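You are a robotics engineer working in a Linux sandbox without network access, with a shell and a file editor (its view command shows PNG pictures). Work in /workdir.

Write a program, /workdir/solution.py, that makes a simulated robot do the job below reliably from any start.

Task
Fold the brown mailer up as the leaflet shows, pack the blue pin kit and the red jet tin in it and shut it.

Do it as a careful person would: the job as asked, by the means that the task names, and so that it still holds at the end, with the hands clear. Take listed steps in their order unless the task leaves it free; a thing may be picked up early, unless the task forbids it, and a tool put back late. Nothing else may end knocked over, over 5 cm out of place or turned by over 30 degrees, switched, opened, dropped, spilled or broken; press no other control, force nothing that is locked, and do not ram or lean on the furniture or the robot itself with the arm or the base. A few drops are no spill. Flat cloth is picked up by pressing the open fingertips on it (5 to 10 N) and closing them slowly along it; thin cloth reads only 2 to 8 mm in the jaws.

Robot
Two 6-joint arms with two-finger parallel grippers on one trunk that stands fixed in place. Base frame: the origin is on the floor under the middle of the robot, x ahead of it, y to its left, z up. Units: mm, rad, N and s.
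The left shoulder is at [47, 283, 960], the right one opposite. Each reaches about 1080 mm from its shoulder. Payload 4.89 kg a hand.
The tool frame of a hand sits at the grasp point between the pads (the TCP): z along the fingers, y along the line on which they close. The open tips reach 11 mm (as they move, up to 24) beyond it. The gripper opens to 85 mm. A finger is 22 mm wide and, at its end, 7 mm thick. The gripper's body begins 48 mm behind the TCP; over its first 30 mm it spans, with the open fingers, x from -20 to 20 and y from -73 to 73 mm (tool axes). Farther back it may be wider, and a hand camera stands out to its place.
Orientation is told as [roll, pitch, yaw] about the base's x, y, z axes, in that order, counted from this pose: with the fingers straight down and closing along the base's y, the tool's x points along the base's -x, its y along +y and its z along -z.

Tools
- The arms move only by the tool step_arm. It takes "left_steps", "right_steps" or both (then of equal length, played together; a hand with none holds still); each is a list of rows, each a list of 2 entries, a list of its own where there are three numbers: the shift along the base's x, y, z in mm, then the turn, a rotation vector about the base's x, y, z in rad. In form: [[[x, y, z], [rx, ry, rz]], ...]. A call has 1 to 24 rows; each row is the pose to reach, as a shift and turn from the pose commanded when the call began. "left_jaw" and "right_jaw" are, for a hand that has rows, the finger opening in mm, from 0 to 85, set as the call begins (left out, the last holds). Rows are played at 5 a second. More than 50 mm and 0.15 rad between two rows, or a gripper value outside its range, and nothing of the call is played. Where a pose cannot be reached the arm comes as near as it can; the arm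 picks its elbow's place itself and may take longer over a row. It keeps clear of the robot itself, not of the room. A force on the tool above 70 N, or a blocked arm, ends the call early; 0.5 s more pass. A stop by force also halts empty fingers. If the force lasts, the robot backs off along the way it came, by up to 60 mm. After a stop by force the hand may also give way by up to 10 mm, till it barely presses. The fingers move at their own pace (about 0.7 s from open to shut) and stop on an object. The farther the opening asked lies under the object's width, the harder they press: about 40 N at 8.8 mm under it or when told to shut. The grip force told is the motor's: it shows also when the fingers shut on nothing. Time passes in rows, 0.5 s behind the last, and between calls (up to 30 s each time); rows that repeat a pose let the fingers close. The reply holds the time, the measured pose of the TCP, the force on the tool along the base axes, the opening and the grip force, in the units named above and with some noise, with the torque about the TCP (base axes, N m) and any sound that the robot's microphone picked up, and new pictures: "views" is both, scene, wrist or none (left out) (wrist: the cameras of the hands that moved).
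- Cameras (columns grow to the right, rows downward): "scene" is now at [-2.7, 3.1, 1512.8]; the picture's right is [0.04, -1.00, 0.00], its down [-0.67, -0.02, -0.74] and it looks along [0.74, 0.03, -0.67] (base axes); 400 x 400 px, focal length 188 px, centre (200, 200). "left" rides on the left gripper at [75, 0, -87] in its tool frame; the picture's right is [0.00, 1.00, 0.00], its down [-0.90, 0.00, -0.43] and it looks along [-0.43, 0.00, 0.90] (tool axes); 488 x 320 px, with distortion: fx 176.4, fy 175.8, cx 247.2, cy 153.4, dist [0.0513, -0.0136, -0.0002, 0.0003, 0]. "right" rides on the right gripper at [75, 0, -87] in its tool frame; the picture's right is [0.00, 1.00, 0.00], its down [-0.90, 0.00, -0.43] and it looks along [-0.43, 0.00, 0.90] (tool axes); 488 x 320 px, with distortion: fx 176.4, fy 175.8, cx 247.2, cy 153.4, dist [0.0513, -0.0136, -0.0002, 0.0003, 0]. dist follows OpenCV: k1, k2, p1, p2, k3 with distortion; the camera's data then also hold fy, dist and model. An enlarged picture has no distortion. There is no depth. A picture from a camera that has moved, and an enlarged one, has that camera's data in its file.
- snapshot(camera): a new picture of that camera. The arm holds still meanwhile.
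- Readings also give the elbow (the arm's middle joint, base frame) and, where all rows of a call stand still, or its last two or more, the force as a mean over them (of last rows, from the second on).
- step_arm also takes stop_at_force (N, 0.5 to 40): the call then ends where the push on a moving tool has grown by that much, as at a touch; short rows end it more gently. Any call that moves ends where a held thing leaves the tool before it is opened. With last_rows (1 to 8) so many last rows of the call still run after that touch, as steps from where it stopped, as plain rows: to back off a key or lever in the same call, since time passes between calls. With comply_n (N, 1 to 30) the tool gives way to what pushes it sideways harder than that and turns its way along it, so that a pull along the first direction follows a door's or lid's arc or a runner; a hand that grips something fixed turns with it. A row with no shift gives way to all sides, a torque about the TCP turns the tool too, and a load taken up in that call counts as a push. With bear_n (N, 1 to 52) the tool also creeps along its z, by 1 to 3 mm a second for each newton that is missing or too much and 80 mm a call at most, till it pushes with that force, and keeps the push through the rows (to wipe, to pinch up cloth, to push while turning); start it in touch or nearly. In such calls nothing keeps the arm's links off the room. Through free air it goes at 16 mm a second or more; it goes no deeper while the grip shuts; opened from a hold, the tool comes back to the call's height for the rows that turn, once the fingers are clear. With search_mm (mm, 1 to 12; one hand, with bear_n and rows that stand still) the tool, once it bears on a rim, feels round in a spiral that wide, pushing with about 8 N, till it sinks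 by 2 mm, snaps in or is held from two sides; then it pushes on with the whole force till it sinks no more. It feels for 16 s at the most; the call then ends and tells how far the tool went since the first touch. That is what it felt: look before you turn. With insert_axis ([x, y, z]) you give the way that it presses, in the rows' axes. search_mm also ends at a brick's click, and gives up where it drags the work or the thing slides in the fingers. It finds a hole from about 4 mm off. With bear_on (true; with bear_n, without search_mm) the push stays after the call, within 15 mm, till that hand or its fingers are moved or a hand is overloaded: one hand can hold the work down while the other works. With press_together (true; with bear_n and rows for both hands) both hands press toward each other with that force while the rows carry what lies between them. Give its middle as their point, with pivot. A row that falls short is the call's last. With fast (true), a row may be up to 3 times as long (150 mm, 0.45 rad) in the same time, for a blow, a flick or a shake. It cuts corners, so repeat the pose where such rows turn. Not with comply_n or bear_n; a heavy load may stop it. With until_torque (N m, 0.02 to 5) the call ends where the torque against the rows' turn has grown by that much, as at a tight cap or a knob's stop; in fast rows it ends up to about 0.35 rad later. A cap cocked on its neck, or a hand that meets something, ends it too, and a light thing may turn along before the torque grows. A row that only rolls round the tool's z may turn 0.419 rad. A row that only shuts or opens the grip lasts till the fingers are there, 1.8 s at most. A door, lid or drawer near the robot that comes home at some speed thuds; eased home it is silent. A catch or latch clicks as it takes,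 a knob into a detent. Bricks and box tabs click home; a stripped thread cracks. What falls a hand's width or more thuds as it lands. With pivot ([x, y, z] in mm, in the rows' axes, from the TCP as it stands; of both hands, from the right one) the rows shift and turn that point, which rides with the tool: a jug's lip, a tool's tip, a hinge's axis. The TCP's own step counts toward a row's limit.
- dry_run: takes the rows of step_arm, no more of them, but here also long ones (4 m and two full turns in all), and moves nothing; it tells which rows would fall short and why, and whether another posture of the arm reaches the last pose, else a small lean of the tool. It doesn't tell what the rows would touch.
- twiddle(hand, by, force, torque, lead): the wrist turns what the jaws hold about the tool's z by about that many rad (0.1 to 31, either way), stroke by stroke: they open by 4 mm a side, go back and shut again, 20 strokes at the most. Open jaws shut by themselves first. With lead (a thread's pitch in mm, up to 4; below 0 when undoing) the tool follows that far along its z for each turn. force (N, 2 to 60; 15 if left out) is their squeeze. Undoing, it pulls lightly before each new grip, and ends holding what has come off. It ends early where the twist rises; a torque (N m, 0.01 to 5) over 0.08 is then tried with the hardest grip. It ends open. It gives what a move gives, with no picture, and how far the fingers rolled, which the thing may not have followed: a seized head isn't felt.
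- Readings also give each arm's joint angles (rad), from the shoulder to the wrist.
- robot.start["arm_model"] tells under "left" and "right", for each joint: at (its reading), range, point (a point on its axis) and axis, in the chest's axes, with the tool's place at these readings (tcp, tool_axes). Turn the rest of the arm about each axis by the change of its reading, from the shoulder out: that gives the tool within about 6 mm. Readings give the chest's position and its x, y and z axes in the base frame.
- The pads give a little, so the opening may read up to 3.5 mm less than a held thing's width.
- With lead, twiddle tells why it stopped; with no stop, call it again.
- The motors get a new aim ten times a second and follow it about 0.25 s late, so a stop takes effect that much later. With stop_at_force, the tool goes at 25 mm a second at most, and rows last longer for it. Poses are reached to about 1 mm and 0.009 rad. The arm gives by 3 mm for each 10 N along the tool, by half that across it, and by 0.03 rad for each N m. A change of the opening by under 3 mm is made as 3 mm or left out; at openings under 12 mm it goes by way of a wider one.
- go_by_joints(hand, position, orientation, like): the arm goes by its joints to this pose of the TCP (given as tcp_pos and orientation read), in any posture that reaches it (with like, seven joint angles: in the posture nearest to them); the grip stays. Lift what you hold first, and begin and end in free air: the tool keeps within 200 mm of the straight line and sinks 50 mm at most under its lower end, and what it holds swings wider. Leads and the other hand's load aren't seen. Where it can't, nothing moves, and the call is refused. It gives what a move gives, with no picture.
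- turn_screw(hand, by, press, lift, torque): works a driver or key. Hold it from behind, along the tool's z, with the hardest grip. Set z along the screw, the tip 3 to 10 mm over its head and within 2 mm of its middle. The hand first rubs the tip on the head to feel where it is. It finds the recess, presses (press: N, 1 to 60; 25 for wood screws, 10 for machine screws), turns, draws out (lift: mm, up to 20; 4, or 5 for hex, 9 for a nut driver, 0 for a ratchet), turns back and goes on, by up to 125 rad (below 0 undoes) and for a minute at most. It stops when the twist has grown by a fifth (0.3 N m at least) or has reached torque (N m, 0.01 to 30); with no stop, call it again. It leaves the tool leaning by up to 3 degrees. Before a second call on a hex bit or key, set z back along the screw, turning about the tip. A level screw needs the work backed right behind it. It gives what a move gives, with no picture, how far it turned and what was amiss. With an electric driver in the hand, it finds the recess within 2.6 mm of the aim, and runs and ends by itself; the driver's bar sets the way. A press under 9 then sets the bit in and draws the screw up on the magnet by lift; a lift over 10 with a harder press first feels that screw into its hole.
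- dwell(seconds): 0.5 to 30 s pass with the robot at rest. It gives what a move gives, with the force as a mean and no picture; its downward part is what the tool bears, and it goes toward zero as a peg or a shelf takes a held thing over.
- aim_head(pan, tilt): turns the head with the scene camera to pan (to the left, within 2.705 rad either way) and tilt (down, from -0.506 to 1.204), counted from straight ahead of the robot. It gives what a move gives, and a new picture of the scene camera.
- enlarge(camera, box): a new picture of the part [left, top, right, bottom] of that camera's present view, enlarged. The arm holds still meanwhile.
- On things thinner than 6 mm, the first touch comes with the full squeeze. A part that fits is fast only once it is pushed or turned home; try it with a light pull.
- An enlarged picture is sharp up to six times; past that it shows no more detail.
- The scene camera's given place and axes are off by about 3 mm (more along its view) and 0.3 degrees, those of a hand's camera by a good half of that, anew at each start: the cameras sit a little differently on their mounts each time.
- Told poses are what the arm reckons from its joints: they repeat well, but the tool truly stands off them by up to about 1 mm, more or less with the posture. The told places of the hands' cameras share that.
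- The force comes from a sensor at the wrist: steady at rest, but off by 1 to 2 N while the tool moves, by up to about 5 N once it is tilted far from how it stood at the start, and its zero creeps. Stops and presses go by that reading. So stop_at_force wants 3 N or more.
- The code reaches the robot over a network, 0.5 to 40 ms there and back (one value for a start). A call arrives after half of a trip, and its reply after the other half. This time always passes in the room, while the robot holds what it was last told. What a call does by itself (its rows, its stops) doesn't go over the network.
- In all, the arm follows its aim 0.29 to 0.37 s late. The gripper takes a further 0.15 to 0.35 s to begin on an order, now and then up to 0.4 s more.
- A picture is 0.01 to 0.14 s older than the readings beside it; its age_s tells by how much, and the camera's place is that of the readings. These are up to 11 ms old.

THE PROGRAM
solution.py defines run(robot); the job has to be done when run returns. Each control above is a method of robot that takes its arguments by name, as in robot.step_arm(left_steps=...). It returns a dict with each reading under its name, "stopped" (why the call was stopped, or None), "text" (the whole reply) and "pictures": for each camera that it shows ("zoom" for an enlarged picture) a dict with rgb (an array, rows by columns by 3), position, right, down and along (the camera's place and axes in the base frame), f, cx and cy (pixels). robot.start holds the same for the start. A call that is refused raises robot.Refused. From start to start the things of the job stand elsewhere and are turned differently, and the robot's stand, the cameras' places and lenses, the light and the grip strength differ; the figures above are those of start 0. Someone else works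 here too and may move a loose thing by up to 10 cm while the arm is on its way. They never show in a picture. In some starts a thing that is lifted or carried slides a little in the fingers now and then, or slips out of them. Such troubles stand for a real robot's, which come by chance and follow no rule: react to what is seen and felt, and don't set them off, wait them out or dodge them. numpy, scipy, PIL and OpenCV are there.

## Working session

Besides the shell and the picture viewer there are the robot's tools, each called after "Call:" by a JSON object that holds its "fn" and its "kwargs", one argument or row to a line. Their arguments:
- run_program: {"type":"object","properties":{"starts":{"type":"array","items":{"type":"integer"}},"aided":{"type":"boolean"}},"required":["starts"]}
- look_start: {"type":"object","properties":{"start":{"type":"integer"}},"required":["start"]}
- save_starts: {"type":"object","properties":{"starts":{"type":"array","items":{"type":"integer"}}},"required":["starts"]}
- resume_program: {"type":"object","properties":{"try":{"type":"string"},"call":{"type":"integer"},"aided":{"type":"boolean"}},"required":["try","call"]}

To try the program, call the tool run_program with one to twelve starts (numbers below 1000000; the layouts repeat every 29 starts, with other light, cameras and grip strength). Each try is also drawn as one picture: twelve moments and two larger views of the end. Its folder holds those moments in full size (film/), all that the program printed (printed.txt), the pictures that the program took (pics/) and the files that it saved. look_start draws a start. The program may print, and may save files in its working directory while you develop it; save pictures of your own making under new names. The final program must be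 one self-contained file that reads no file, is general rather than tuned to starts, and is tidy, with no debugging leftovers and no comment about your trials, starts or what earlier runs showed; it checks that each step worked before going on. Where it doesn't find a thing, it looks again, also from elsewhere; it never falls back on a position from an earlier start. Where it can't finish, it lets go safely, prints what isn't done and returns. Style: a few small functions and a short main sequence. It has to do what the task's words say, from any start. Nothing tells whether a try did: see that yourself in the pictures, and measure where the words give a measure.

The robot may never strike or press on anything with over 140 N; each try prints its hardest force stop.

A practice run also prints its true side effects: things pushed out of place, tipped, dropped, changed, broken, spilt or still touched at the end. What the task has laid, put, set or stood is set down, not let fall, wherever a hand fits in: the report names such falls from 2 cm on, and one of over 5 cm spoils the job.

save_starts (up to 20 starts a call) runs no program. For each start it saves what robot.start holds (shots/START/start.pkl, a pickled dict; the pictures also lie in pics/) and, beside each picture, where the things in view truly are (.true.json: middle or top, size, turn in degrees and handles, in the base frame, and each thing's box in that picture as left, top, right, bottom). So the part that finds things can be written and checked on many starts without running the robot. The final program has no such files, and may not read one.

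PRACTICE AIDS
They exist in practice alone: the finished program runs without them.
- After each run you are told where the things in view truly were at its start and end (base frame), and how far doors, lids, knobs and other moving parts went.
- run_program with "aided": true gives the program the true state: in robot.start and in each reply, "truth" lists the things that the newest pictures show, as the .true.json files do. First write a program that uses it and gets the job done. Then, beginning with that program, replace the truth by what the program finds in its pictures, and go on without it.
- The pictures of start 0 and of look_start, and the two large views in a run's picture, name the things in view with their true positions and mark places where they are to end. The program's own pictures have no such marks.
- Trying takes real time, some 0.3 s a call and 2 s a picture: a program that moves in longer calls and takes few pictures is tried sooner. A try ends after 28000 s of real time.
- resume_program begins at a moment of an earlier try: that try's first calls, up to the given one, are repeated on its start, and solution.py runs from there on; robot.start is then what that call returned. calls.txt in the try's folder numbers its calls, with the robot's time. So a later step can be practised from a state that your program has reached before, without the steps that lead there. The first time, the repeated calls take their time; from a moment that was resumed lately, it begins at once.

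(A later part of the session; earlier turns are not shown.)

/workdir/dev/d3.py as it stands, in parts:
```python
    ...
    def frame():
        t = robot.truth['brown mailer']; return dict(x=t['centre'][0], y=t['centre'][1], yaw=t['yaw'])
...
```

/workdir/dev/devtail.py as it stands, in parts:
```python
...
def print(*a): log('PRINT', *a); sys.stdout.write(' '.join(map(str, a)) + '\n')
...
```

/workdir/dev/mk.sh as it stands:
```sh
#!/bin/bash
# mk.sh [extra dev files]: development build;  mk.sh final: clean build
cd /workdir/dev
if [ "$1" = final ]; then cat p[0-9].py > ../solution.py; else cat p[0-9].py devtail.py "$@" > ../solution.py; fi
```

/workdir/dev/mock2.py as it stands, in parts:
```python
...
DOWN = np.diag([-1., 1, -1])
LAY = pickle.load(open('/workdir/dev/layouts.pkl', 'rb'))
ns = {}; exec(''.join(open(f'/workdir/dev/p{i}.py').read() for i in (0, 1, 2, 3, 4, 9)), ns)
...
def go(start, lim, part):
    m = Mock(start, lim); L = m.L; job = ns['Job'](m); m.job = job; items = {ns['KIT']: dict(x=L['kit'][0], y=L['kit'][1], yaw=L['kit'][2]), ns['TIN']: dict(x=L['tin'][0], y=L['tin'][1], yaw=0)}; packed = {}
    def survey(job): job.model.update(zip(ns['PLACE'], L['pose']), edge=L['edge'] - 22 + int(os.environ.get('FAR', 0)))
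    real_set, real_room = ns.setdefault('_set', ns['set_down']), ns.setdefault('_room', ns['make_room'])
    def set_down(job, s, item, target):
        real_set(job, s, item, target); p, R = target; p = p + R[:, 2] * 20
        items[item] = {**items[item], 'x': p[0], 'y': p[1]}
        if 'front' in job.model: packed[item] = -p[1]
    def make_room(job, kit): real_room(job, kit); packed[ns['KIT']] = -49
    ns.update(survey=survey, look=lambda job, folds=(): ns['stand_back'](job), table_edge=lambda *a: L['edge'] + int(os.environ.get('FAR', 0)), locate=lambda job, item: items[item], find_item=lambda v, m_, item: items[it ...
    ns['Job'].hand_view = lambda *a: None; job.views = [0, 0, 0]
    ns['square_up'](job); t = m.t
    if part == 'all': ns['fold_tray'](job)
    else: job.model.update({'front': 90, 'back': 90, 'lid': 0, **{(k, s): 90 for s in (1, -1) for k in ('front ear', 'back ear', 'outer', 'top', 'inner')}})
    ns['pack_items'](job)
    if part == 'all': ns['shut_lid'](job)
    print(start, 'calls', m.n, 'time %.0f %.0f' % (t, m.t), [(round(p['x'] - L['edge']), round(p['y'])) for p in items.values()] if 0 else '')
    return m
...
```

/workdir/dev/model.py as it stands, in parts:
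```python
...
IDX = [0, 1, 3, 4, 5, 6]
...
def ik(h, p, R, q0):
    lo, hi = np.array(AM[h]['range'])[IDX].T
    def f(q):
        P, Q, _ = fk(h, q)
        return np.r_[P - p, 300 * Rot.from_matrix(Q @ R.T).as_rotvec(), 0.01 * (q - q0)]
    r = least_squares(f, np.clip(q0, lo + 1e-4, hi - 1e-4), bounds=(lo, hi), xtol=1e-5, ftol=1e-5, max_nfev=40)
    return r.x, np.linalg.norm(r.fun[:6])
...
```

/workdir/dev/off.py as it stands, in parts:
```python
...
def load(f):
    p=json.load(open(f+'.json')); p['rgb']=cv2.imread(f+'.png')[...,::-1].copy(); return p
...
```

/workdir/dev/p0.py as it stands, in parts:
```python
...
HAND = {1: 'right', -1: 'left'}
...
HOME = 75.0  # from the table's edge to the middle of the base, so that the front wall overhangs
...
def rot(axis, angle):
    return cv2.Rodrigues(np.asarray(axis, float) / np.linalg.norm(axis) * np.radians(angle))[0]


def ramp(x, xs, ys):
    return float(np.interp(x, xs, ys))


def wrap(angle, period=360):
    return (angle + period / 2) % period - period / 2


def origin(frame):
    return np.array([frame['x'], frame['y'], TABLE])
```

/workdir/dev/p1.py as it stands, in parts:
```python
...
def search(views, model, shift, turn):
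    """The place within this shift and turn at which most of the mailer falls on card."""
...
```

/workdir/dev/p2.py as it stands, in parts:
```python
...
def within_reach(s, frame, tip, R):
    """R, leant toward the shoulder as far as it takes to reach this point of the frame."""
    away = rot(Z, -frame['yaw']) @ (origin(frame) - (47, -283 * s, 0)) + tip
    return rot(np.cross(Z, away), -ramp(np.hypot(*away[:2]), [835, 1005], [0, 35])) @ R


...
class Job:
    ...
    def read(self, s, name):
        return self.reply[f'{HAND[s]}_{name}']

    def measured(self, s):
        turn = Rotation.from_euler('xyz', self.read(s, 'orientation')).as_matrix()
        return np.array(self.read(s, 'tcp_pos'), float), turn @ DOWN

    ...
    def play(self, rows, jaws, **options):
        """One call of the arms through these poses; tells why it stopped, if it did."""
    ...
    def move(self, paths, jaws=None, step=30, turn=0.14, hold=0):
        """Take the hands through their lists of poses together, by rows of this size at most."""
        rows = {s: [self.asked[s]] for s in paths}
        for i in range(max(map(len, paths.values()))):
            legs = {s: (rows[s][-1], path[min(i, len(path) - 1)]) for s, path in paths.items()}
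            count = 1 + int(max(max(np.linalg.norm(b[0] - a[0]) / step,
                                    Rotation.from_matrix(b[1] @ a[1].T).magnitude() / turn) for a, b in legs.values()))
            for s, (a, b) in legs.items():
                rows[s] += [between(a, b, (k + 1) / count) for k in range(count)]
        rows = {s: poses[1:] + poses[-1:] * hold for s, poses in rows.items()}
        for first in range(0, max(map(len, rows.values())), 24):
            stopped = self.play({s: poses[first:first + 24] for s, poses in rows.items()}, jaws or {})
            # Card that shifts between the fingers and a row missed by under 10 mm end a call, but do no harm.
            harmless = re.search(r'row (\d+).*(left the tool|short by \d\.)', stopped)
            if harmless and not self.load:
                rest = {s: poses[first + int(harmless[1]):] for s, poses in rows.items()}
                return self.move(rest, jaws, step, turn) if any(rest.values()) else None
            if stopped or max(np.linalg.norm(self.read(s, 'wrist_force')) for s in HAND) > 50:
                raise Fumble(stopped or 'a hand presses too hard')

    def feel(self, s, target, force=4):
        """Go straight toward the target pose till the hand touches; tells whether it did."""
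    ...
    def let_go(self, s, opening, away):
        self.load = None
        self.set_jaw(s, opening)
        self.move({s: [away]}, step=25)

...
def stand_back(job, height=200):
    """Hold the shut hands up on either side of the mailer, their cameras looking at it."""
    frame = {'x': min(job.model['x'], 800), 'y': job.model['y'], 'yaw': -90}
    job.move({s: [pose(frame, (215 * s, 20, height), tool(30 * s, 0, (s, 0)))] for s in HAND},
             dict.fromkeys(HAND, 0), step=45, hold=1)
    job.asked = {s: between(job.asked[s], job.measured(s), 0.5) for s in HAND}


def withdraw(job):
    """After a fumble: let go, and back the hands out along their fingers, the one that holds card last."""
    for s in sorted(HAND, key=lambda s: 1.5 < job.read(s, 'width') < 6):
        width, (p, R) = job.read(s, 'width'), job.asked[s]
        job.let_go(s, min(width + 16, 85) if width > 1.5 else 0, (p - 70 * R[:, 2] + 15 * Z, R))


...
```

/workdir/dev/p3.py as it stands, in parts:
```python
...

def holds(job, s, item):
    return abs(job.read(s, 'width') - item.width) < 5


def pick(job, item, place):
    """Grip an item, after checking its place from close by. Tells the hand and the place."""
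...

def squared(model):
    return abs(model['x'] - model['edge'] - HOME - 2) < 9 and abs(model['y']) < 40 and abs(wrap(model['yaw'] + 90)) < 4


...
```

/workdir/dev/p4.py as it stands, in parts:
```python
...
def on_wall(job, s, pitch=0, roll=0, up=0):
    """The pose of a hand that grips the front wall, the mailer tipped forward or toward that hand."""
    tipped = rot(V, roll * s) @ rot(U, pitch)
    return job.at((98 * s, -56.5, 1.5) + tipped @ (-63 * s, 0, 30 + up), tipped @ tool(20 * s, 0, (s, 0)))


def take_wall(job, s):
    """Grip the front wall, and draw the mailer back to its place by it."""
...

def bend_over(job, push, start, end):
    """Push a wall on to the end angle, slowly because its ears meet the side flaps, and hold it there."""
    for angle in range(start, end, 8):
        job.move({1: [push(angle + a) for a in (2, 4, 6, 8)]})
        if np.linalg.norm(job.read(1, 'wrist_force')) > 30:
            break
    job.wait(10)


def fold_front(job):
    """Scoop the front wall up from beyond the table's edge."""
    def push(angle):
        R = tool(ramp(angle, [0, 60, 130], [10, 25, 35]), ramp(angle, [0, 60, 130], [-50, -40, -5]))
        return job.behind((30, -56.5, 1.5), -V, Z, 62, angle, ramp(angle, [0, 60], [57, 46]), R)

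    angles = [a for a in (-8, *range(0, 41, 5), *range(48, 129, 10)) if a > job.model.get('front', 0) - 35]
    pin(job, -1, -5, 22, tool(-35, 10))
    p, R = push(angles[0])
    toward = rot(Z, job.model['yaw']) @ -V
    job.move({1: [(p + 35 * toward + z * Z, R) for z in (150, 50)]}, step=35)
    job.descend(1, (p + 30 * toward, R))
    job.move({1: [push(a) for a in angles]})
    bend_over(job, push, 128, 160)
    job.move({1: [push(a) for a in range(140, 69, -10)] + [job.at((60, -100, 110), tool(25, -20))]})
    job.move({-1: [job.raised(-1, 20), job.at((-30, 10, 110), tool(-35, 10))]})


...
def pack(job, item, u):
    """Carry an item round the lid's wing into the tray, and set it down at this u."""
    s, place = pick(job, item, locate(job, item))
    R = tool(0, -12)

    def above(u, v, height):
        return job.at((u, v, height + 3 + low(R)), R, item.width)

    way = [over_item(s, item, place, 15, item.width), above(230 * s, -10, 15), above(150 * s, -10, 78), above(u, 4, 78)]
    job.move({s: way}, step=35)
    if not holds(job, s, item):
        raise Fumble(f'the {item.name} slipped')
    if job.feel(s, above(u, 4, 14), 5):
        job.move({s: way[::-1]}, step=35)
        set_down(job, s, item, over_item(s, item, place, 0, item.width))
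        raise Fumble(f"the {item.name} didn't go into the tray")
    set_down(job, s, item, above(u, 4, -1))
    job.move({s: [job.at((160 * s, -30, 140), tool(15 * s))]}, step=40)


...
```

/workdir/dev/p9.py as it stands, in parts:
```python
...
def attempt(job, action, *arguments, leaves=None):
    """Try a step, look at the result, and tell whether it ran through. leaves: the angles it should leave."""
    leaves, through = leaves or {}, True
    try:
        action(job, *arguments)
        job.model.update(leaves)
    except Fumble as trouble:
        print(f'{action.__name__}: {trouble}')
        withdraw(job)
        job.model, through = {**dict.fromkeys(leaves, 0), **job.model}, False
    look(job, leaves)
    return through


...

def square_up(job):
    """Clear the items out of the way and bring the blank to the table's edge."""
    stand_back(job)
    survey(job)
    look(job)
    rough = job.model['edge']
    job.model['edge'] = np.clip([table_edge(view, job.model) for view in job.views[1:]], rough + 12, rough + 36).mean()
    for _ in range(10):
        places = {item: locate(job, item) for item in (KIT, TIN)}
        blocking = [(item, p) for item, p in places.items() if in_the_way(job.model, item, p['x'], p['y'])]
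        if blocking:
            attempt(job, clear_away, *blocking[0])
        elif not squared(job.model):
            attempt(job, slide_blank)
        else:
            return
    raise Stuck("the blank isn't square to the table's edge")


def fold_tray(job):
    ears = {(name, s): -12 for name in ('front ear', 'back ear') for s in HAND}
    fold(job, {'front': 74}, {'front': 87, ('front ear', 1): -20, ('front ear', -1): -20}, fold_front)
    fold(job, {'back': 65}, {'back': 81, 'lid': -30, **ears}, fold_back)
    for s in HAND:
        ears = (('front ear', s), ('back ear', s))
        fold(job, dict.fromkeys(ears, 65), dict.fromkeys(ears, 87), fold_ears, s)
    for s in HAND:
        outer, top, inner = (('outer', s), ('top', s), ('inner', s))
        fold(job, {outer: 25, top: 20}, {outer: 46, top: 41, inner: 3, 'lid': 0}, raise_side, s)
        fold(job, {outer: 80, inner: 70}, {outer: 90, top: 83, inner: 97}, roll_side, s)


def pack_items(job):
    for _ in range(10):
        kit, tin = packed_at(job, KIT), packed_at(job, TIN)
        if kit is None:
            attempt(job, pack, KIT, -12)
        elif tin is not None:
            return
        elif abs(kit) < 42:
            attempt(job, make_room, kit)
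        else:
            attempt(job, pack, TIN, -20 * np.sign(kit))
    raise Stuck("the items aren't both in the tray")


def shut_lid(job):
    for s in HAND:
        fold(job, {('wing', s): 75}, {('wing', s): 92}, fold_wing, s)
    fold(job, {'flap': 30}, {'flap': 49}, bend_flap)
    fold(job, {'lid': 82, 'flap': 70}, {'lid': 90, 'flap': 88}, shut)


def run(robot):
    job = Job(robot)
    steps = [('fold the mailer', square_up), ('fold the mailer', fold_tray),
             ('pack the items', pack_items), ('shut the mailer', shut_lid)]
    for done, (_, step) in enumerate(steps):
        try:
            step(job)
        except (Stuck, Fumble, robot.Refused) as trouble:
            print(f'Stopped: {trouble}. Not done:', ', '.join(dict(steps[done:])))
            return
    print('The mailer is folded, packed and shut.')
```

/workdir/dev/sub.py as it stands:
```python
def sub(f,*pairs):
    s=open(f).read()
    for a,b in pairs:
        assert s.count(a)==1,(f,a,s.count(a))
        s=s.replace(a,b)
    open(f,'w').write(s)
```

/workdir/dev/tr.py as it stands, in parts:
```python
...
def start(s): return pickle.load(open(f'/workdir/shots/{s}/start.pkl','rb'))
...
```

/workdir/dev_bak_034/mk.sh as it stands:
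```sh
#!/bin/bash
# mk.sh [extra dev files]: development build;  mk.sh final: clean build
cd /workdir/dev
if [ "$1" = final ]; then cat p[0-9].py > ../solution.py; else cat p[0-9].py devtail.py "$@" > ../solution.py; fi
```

```bash
cd /workdir/dev; cat > items.py <<'E'
import sys, glob, pickle, re, numpy as np
for run in sorted(glob.glob(f'/workdir/runs/{sys.argv[1]}_*')):
    out=[]; seen={}
    for f in sorted(glob.glob(run+'/look*.pkl')):
        d=pickle.load(open(f,'rb')); T=d['truth']
        if 'brown mailer' not in T: continue
        b=T['brown mailer']; a=np.radians(b['yaw']); M=np.array([[np.cos(a),np.sin(a)],[-np.sin(a),np.cos(a)]])
        for k in ('blue pin kit','red jet tin'):
            if k in T:
                uv=M@(np.array(T[k]['centre'][:2])-b['centre'][:2])
                if abs(uv[0])<95 and abs(uv[1])<60 and ('wing',1) not in d['after']: seen[k]=(uv.round().tolist(),T[k]['centre'][2],round((T[k]['yaw']-b['yaw'])%180),T[k]['tilt'])
    log=open(run+'/log.txt').read()
    print(run[-8:],seen,'clicks',log.count('click,')*2,'rooms',len(re.findall(r'descend.*make_room|make_room:\d+ .*',log))//3,re.findall(r'real \d+',log))
E
python3 items.py 038; n=$(grep -n "pick<pack\|pick:[0-9]*<pack" ../runs/038_start56/log.txt | head -1 | cut -d: -f1); sed -n "$((n-3)),$((n+50))p" ../runs/038_start56/log.txt | grep -v stand_back | sed -E 's/ +/ /g' | cut -c1-140
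```

```text
_start42 {'blue pin kit': ([-47.0, 3.0], 752.0, 88, 0), 'red jet tin': ([20.0, 3.0], 752.0, 55, 0)} clicks 4 rooms 1 ['real 1433']
_start47 {'blue pin kit': ([-47.0, 3.0], 752.0, 88, 0), 'red jet tin': ([21.0, 5.0], 752.0, 174, 0)} clicks 4 rooms 1 ['real 1547']
_start56 {} clicks 4 rooms 0 ['real 1515']
_start58 {'blue pin kit': ([-49.0, 5.0], 752.0, 87, 0), 'red jet tin': ([19.0, -0.0], 752.0, 56, 0)} clicks 4 rooms 1 ['real 1348']
_start67 {'blue pin kit': ([-48.0, 3.0], 752.0, 87, 0), 'red jet tin': ([19.0, -0.0], 752.0, 124, 0)} clicks 4 rooms 1 ['real 1394']
_start72 {'blue pin kit': ([-49.0, 5.0], 752.0, 88, 0), 'red jet tin': ([18.0, 3.0], 752.0, 36, 0)} clicks 4 rooms 1 ['real 1482']
_start74 {'blue pin kit': ([-47.0, 5.0], 752.0, 87, 0), 'red jet tin': ([20.0, 5.0], 752.0, 56, 0)} clicks 4 rooms 1 ['real 1452']
_start80 {'blue pin kit': ([-47.0, 4.0], 752.0, 87, 0), 'red jet tin': ([20.0, -1.0], 752.0, 105, 0)} clicks 4 rooms 1 ['real 1525']
253 LOOK [74.5,-0.9,-0.2] m344 cpu1 err [-0.5,0.1,-0.2] FR=93/90 BA=89/90 LI=1/-1 rfe=87/90 rbe=88/90 ro=89/90 rt=81/82 ri=97/98 lfe=87/90 l
 find pin kit scene [909.9,498.3,79.1] [1.9,0.3,-0.9]
257 559 pick:475<pack l[-499.5,232.4,104.7]w80 
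 find pin kit left [910.7,493.7,79.9] [2.7,-4.3,-0.1]
259 561 pick:482<pack l[-494.2,233.0,39.5]w80 
260 564 feel:364<descend l[-494.6,233.2,18.0]w80 
261 566 set_jaw:375<pick l[-495.2,235.0,11.1]w51 
 MOVED brown mailer [675.0,-1.0,741.0] [696.0,-86.0,742.0] -82.0 0
 MOVED blue pin kit [911.0,498.0,749.0] [676.0,11.0,822.0] -179.0 15
262 571 pack:767 l[-11.6,4.1,84.8]w51 
263 572 feel:364<pack l[-11.5,4.6,83.1]w51 stopped in row 4 (left hand): 
 MOVED blue pin kit [676.0,11.0,821.0] [911.0,498.0,761.0] 82.0 11
264 577 pack:771 l[-495.1,234.9,21.9]w51 
265 578 feel:364<set_down l[-495.2,235.0,18.5]w51 stopped in row 4 (left hand): 
266 579 set_down:494<pack l[-495.2,234.9,19.6]w51 
 MOVED blue pin kit [911.0,498.0,758.0] [912.0,499.0,749.0] 81.0 0
267 582 set_jaw:375<let_go l[-495.1,234.5,21.1]w58 
268 583 let_go:381<set_down l[-494.8,234.1,105.7]w58 
PRINT pack: the pin kit didn't go into the tray
269 584 set_jaw:375<let_go r[214.0,20.9,199.5]w0 
270 586 let_go:381<withdraw r[249.4,20.3,274.7]w0 
271 588 set_jaw:375<let_go l[-494.6,233.4,110.0]w74 
272 589 let_go:381<withdraw l[-491.3,220.1,193.3]w74 
276 LOOK [97.2,-85.8,8.3] m417 cpu0 err [1.2,0.2,0.3] FR=89/90 BA=90/90 LI=-0/-1 rfe=87/90 rbe=88/90 ro=89/90 rt=81/82 ri=97/98 lfe=87/90 lb
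 find pin kit scene [913.1,497.9,82.1] [1.1,-1.1,1.1]
280 595 pick:475<pack l[-545.5,296.4,105.3]w81 
 find pin kit left [914.4,494.8,81.2] [2.4,-4.2,0.2]
282 597 pick:482<pack l[-542.3,297.0,40.3]w81 
283 600 feel:364<descend l[-542.5,297.3,17.8]w81 
284 602 set_jaw:375<pick l[-542.5,299.0,10.7]w51 
 MOVED brown mailer [696.0,-86.0,741.0] [727.0,-158.0,741.0] -74.0 0
 MOVED blue pin kit [914.0,499.0,749.0] [696.0,-75.0,824.0] -171.0 15
285 607 pack:767 l[-11.2,3.6,85.7]w51 LI=-2 
 MOVED blue pin kit [696.0,-75.0,824.0] [697.0,-75.0,816.0] -171.0 5
286 609 feel:364<pack l[-10.3,4.5,77.6]w51 stopped in row 6 (left hand): 
 MOVED blue pin kit [697.0,-75.0,816.0] [914.0,499.0,762.0] 84.0 17
287 614 pack:771 l[-542.6,298.7,22.8]w51 
288 615 feel:364<set_down l[-543.1,298.8,22.0]w51 stopped in row 3 (left hand): 
289 616 set_down:494<pack l[-543.0,298.9,23.5]w51 
 MOVED blue pin kit [914.0,500.0,763.0] [916.0,502.0,749.0] 83.0 0
290 618 set_jaw:375<let_go l[-542.9,298.6,25.3]w59 
291 619 let_go:381<set_down l[-542.8,298.9,109.8]w59 
PRINT pack: the pin kit didn't go into the tray
292 620 set_jaw:375<let_go r[128.5,-21.7,200.4]w0 
293 622 let_go:381<withdraw r[163.4,-27.1,276.2]w0 
294 623 set_jaw:375<let_go l[-542.4,297.9,114.7]w76 
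295 625 let_go:381<withdraw l[-541.3,283.0,197.4]w76 
299 LOOK [125.2,-159.4,16.0] m406 cpu0 err [0.2,-0.4,0.0] FR=91/90 BA=89/90 LI=-1/-2 rfe=87/90 rbe=88/90 ro=89/90 rt=81/82 ri=97/98 lfe=87/9
 find pin kit scene [916.2,499.8,83.3] [0.2,-2.2,0.3]
303 631 pick:475<pack l[-580.9,364.1,104.9]w81 
 find pin kit left [918.9,497.5,82.9] [2.9,-4.5,-0.1]
```

View /workdir/runs/038_start80/film.png

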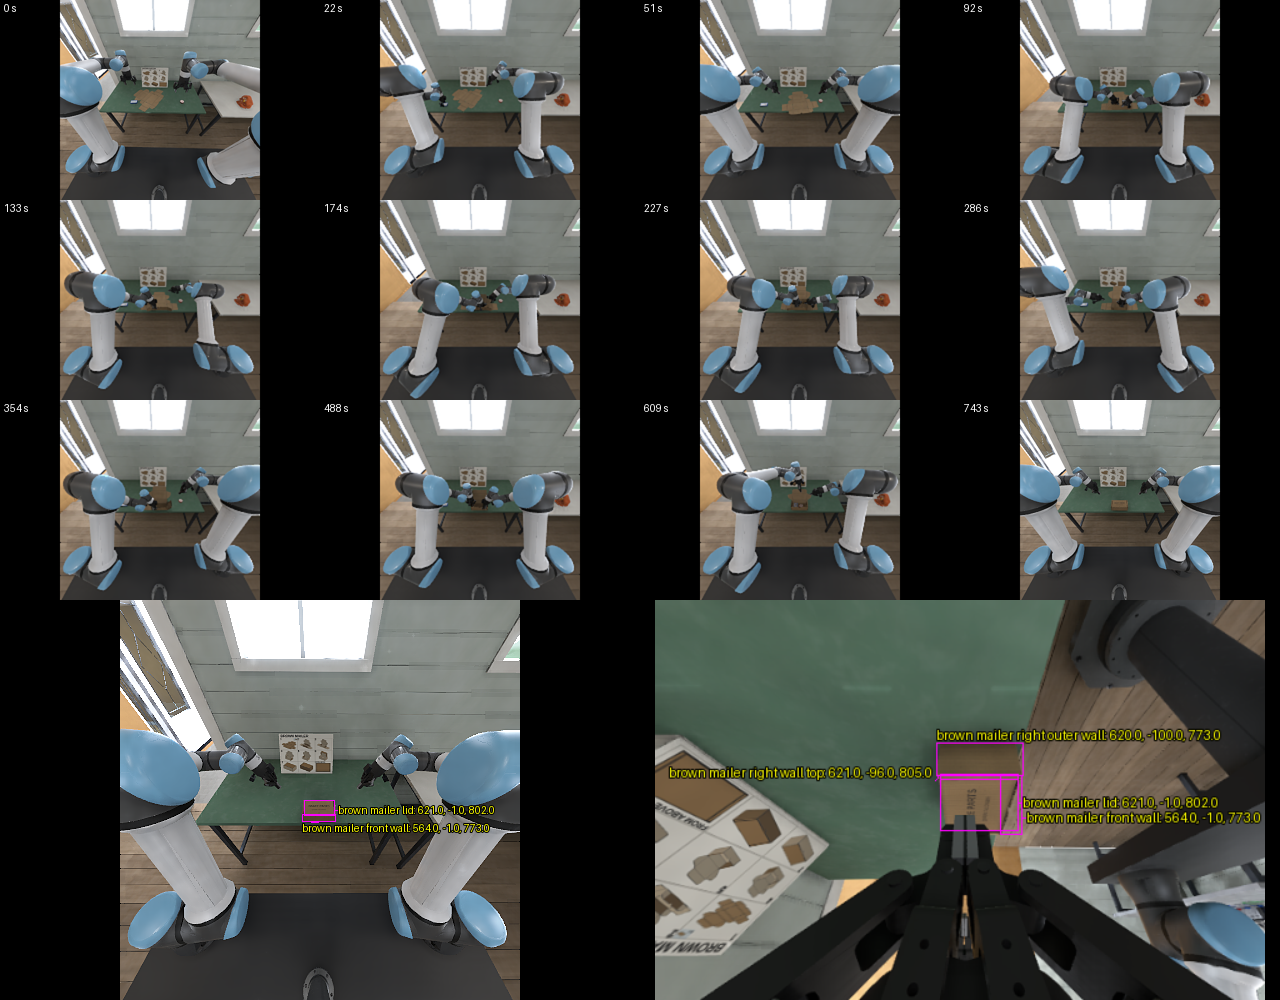

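```bash
cd /workdir/dev && cat > /tmp/reach.py <<'E'
import sys, os; sys.path.insert(0,'/workdir/dev'); os.chdir('/workdir/dev'); sys.argv=['x']
from mock2 import *
g=ns; Z=g['Z']; rot=g['rot']
st=pickle.load(open('/workdir/shots/0/start.pkl','rb'))
for h,s in(('left',-1),('right',1)):
  q0=np.array(st[h+'_joint angles'])[IDX]
  for az in (-15,15,35):
    row=[]
    for d in (840,860,880,900,930,960,1000):
      res=[]
      for z in (3,90):
        for lean in range(0,50,2):
            a=np.radians(-s*az); away=np.array([np.cos(a),np.sin(a),0]); P=np.array([47,-283*s,0])+d*away
            R=rot(np.cross(Z,away),-lean)@DOWN if lean else DOWN
            q,e=ik(h,*g['pose']({'x':P[0],'y':P[1],'yaw':0},(0,0,z),R,50),q0)
            if e<0.5 and q[2]>0.25: break
        res.append(lean)
      row.append((d,*res))
    print(h,az,row)
print(sorted([(round(np.hypot(L[k][0]-47,abs(L[k][1])-283)),i,k) for i,L in (LAY.items() if isinstance(LAY,dict) else enumerate(LAY)) for k in('kit','tin')])[-12:])
E
python3 /tmp/reach.py; sed -n '/^303 /,/^330 /p' ../runs/038_start56/log.txt | grep -E "pick|MOVED|find" | cut -c1-120 | head -14; grep -B8 "PRINT fold_front" ../runs/038_start56/log.txt | cut -c1-170
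```

```text
left -15 [(840, 0, 0), (860, 0, 0), (880, 0, 2), (900, 4, 6), (930, 10, 12), (960, 18, 20), (1000, 30, 30)]
left 15 [(840, 0, 0), (860, 0, 0), (880, 0, 0), (900, 0, 0), (930, 0, 0), (960, 2, 4), (1000, 10, 12)]
left 35 [(840, 0, 0), (860, 0, 0), (880, 0, 0), (900, 0, 0), (930, 0, 0), (960, 0, 0), (1000, 0, 2)]
right -15 [(840, 0, 0), (860, 0, 0), (880, 0, 2), (900, 4, 6), (930, 10, 12), (960, 18, 20), (1000, 30, 30)]
right 15 [(840, 0, 0), (860, 0, 0), (880, 0, 0), (900, 0, 0), (930, 0, 0), (960, 2, 4), (1000, 10, 12)]
right 35 [(840, 0, 0), (860, 0, 0), (880, 0, 0), (900, 0, 0), (930, 0, 0), (960, 0, 0), (1000, 0, 2)]
[(789, 25, 'kit'), (799, 27, 'tin'), (803, 16, 'tin'), (804, 23, 'kit'), (807, 8, 'tin'), (813, 24, 'kit'), (814, 18, 'tin'), (816, 6, 'kit'), (819, 14, 'kit'), (834, 19, 'tin'), (887, 27, 'kit'), (907, 23, 'tin')]
303 631 pick:475<pack l[-580.9,364.1,104.9]w81  
   find pin kit left [918.9,497.5,82.9] [2.9,-4.5,-0.1]
305 633 pick:482<pack l[-577.9,365.6,40.9]w81  
307 638 set_jaw:375<pick l[-577.7,368.1,13.0]w43L[0,0,6]  
   find pin kit right None None
   find pin kit left [924.2,500.2,84.8] [0.2,-1.8,0.8]
326 658 pick:475<pack l[-580.0,372.2,105.9]w80  
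   find pin kit left [926.9,497.7,84.3] [2.9,-4.3,0.3]
328 660 pick:482<pack l[-576.6,373.8,41.7]w80  
330 665 set_jaw:375<pick l[-576.5,376.2,12.6]w43L[0,0,5]  
55 83 pin:572<fold_front l[-4.9,22.8,5.1]w0L[-1,-6,12]  
56 87 fold_front:612 L[0,-6,13] r[29.9,-144.8,21.1]w0 
57 92 feel:364<descend L[-1,-6,13] r[29.9,-139.4,-29.2]w0 
58 97 fold_front:614 L[1,-1,12] r[29.8,-38.8,46.3]w0 FR=122 
59 98 bend_over:596<fold_front L[1,-1,11] r[29.9,-32.4,42.5]w0R[-1,-4,1] FR=130 
60 100 bend_over:596<fold_front L[1,-1,11] r[29.9,-27.6,38.8]w0R[0,-7,3] FR=137 rfe=-4 lfe=-4 
61 101 bend_over:596<fold_front L[1,0,11] r[29.8,-23.0,34.3]w0R[1,-10,7] FR=143 rfe=-17 lfe=-17 
62 103 bend_over:596<fold_front L[-2,-4,1] r[29.7,-18.3,34.0]w0R[0,-1,5] rfe=-22 lfe=-22  stopped in row 4 (left hand): the force on the tool passed its limit at 70 N (th
PRINT fold_front: stopped in row 4 (left hand): the force on the tool passed its limit at 70 N (the readings are from after the stop); the commanded pose is now the measu
```

```bash
cd /workdir/dev && cat > anom.py <<'E'
import sys, glob, re, numpy as np, collections
lim=float(sys.argv[2]) if len(sys.argv)>2 else 26
for run in sorted(glob.glob(f'/workdir/runs/{sys.argv[1]}_*')):
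    out=[]; errs=[]; F=collections.defaultdict(float); prev=''
    for l in open(run+'/log.txt'):
        m=re.match(r'(\d+) \d+ (\w+)(:\d+)?(<\w+)?',l)
        if m and 'LOOK' not in l:
            prev=m[2]+(m[4] or '')
            for f in re.findall(r'[LR]\[(-?\d+),(-?\d+),(-?\d+)\]',l): F[prev]=max(F[prev],np.linalg.norm(list(map(int,f))))
            if 'reach' in l or 'limit' in l or 'left the tool' in l: out.append(m[1]+' '+prev+' '+('reach '+''.join(re.findall(r'short by (\S+)',l)[:1]) if 'reach' in l else 'LIMIT' if 'limit' in l else 'left'))
        if 'LOOK' in l:
            e=re.search(r'err \[(.*?)\]',l)
            if e: errs.append([abs(float(x)) for x in e[1].split(',')])
        if l.startswith('PRINT') and 'is folded' not in l: out.append(l[6:60].strip())
    print(run[-8:],'err',np.max(errs,0) if errs else '',{k:round(v) for k,v in F.items() if v>=lim},out[:14])
E
python3 anom.py 038; grep -B7 -A3 "PRINT pack" ../runs/038_start74/log.txt | cut -c1-120; for s in 42 58 67 74; do grep LOOK ../runs/038_start$s/log.txt | tail -1 | cut -c1-110; done;  sed -n '/shut:/p;/<shut/p' ../runs/038_start80/log.txt | sed -E 's/ +/ /g' | cut -c1-140 | tail -15
```

```text
_start42 err [1.4 1.4 0.5] {'wait<bend_over': 36, 'fold_back': 27, 'bend_over<fold_back': 36} ['157 roll_side left']
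_start47 err [1.3 1.8 0.5] {'wait<bend_over': 35, 'bend_over<fold_back': 34} []
_start56 err [1.2 2.1 0.5] {'wait<bend_over': 34, 'fold_back': 34, 'bend_over<fold_back': 34} ['62 bend_over<fold_front LIMIT', 'fold_front: stopped in row 4 (left hand): the force on', '187 roll_side left', '188 roll_side left', '237 roll_side left', "pack: the pin kit didn't go into the tray", "pack: the pin kit didn't go into the tray", 'pack: the fingers missed the pin kit', 'pack: the fingers missed the pin kit', 'pack: the fingers missed the pin kit', 'pack: the fingers missed the pin kit', 'pack: the fingers missed the pin kit', 'pack: the fingers missed the pin kit', 'pack: the fingers missed the pin kit']
_start58 err [1.2 2.2 0.5] {'wait<bend_over': 30, 'bend_over<fold_back': 31} ['137 roll_side left', '138 roll_side left', '316 shut left']
_start67 err [1.8 2.3 0.4] {'wait<bend_over': 33, 'bend_over<fold_back': 34} []
_start72 err [1.6 2.1 1. ] {'wait<bend_over': 33, 'fold_back': 31, 'bend_over<fold_back': 33} []
_start74 err [2.3 1.9 0.8] {'wait<bend_over': 34, 'bend_over<fold_back': 35} ['pack: the fingers missed the jet tin', '372 shut left']
_start80 err [1.2 0.8 0.5] {'wait<bend_over': 33, 'bend_over<fold_back': 33} ['164 roll_side left']
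   find jet tin scene [826.7,-303.9,179.9] [1.7,-3.9,0.0]
280 568 pick:475<pack  r[301.5,198.7,98.5]w82 
   find jet tin right [824.9,-301.6,18.1] [-0.1,-1.6,0.0]
   MOVED red jet tin [825.0,-300.0,749.0] [760.0,-320.0,749.0] 147.0 0
282 570 pick:482<pack  r[299.4,197.3,33.2]w82 
283 573 feel:364<descend  r[299.5,197.5,11.1]w82 
284 575 set_jaw:375<pick  r[299.6,197.5,1.4]w45 
PRINT pack: the fingers missed the jet tin
285 577 set_jaw:375<let_go  r[299.5,197.5,4.5]w61 
286 578 let_go:381<withdraw  r[299.5,197.6,89.7]w61 
287 579 set_jaw:375<let_go l[-215.2,18.5,199.8]w0  
340 LOOK [70.7,-1.3,-0.3] m354 cpu1 err [1.2,-0.3,-0.3] FR=96/89 BA=91/90 LI=87/91 FL=79/89 rfe=86/90 rbe=89/9
323 LOOK [70.1,-2.4,-0.6] m348 cpu1 err [-0.4,0.6,0.4] FR=96/89 BA=91/90 LI=87/91 FL=79/88 rfe=87/90 rbe=90/90
354 LOOK [70.9,-2.5,0.2] m346 cpu1 err [-0.6,0.5,0.2] FR=96/89 BA=90/90 LI=88/91 FL=80/88 rfe=87/90 rbe=90/90 
379 LOOK [76.5,-1.7,-1.0] m354 cpu1 err [2.0,0.3,0.0] FR=94/89 BA=92/91 LI=86/91 FL=81/88 rfe=86/90 rbe=90/90 
337 714 shut:839 L[3,-3,16] r[-0.2,73.4,236.6]w74 
338 716 shut:840 L[2,-4,16] r[-0.0,75.1,196.3]w74 
339 720 shut:841 L[2,-3,16] r[0.3,-23.9,114.2]w74 BA=91 LI=50 FL=63 
340 721 shut:844 L[1,-3,16] r[0.7,-29.4,111.7]w66 FL=72 
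341 723 shut:844 L[2,-2,16] r[-0.4,-28.1,109.2]w62 FL=80 
342 724 shut:844 L[2,-2,16] r[-0.2,-25.7,107.4]w57 FL=89 
343 726 shut:844 L[2,-1,15] r[0.1,-24.1,106.3]w54 FL=96 
344 728 shut:844 L[2,-2,16] r[0.3,-21.5,104.9]w49 FL=104 
345 729 shut:844 L[2,-1,15] r[0.0,-19.3,103.8]w44 FL=111 
346 730 shut:845 L[2,-1,16] r[0.3,-27.2,86.5]w45 LI=62 
347 733 shut:847 L[2,-1,15] r[-0.3,-44.6,62.5]w44 LI=91 FL=88 
348 739 wait:384<shut L[2,-1,15] 
349 741 shut:851 l[-101.4,-0.7,106.6]w0 r[-0.2,-45.3,111.1]w44 
```

```bash
cd /workdir/dev && python3 - <<'E'
from sub import sub
sub('p2.py',
('''    """R, leant toward the shoulder as far as it takes to reach this point of the frame."""
    away = rot(Z, -frame['yaw']) @ (origin(frame) - (47, -283 * s, 0)) + tip
    return rot(np.cross(Z, away), -ramp(np.hypot(*away[:2]), [835, 1005], [0, 35])) @ R
''','''    """R, leant toward the middle of the arm's range as far as it takes to reach this point of the frame."""
    away = rot(Z, -frame['yaw']) @ (origin(frame) - (47, -418 * s, 0)) + tip
    return rot(np.cross(Z, away), -ramp(np.hypot(*away[:2]), [900, 1040], [0, 35])) @ R
'''),
('''            if harmless and not self.load:
''','''            if harmless and (not self.load or any(self.holds(s, self.load) for s in paths)):
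'''),
('''    def measured(self, s):
''','''    def holds(self, s, item):
        return abs(self.read(s, 'width') - item.width) < 5

    def measured(self, s):
'''),
('''    for s in sorted(HAND, key=lambda s: 1.5 < job.read(s, 'width') < 6):
        width, (p, R) = job.read(s, 'width'), job.asked[s]
        job.let_go(s, min(width + 16, 85) if width > 1.5 else 0, (p - 70 * R[:, 2] + 15 * Z, R))
''','''    job.load = None
    for s in sorted(HAND, key=lambda s: 1.5 < job.read(s, 'width') < 6):
        width, (p, R) = job.read(s, 'width'), job.asked[s]
        job.play({s: [(p, R)] * 3}, {s: min(width + 16, 85) if width > 1.5 else 0})
        job.play({s: [(p + k * (5 * Z - 24 * R[:, 2]), R) for k in (1, 2, 3)]}, {})
'''))
sub('p3.py',
('''def holds(job, s, item):
    return abs(job.read(s, 'width') - item.width) < 5


''',''),
("if not holds(job, s, item):", "if not job.holds(s, item):"),
('''def squared(model):
    return abs(model['x'] - model['edge'] - HOME - 2) < 9 and abs(model['y']) < 40 and abs(wrap(model['yaw'] + 90)) < 4
''','''def squared(model, slack=1):
    errors = (model['x'] - model['edge'] - HOME - 2) / 9, model['y'] / 40, wrap(model['yaw'] + 90) / 4
    return max(map(abs, errors)) < slack
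'''))
sub('p4.py',
("if not holds(job, s, item):", "if not job.holds(s, item):"),
("bend_over(job, push, 128, 160)", "bend_over(job, push, 128, 152)"),
("above(150 * s, -10, 78), above(u, 4, 78)]", "above(150 * s, -10, 82), above(u, 4, 82)]"),
("if job.feel(s, above(u, 4, 14), 5):", "if job.feel(s, above(u, 4, 22), 5):"),
('''def bend_over(job, push, start, end):
''','''def draw_back(job):
    take_wall(job, 1)
    job.let_go(1, 24, on_wall(job, 1, up=80))


def bend_over(job, push, start, end):
'''),
('''    angles = [a for a in (-8,''','''    if job.model.get('front', 0) < 45:
        square_up(job)
    angles = [a for a in (-8,'''))
sub('p9.py',
('''def square_up(job):
    """Clear the items out of the way and bring the blank to the table's edge."""
    stand_back(job)
''','''def find_mailer(job):
    stand_back(job)
'''),
('''rough + 36).mean()
''','''rough + 36).mean()


def square_up(job):
    """Clear the items out of the way and bring the blank to the table's edge."""
'''),
('''        if kit is None:
            attempt''','''        if not squared(job.model, 2):
            attempt(job, draw_back)
        elif kit is None:
            attempt'''),
("('fold the mailer', square_up)", "('fold the mailer', find_mailer)"),
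("{'lid': 82, 'flap': 70}", "{'lid': 80}"),
("{'front': 74}, {'front': 87, ('front ear', 1): -20, ('front ear', -1): -20}", "{'front': 74}, {'front': 84, ('front ear', 1): -10, ('front ear', -1): -10}"),
('''            print(f'Stopped''','''            withdraw(job)
            print(f'Stopped'''))
sub('mock2.py', ("    ns['square_up'](job); t = m.t\n", "    ns['find_mailer'](job); ns['square_up'](job); t = m.t\n"))
E
for i in 0 1 2 3; do (python3 mock2.py $(seq $i 4 28) > /tmp/m$i.txt 2>&1 &) ; done; nproc; sleep 200; cat /tmp/m[0-3].txt | grep -v calls | cut -c1-150; cat /tmp/m[0-3].txt | grep -c calls
```

```text
2
29
```

```bash
cd /workdir/dev && ./mk.sh
```

```text
(no output)
```

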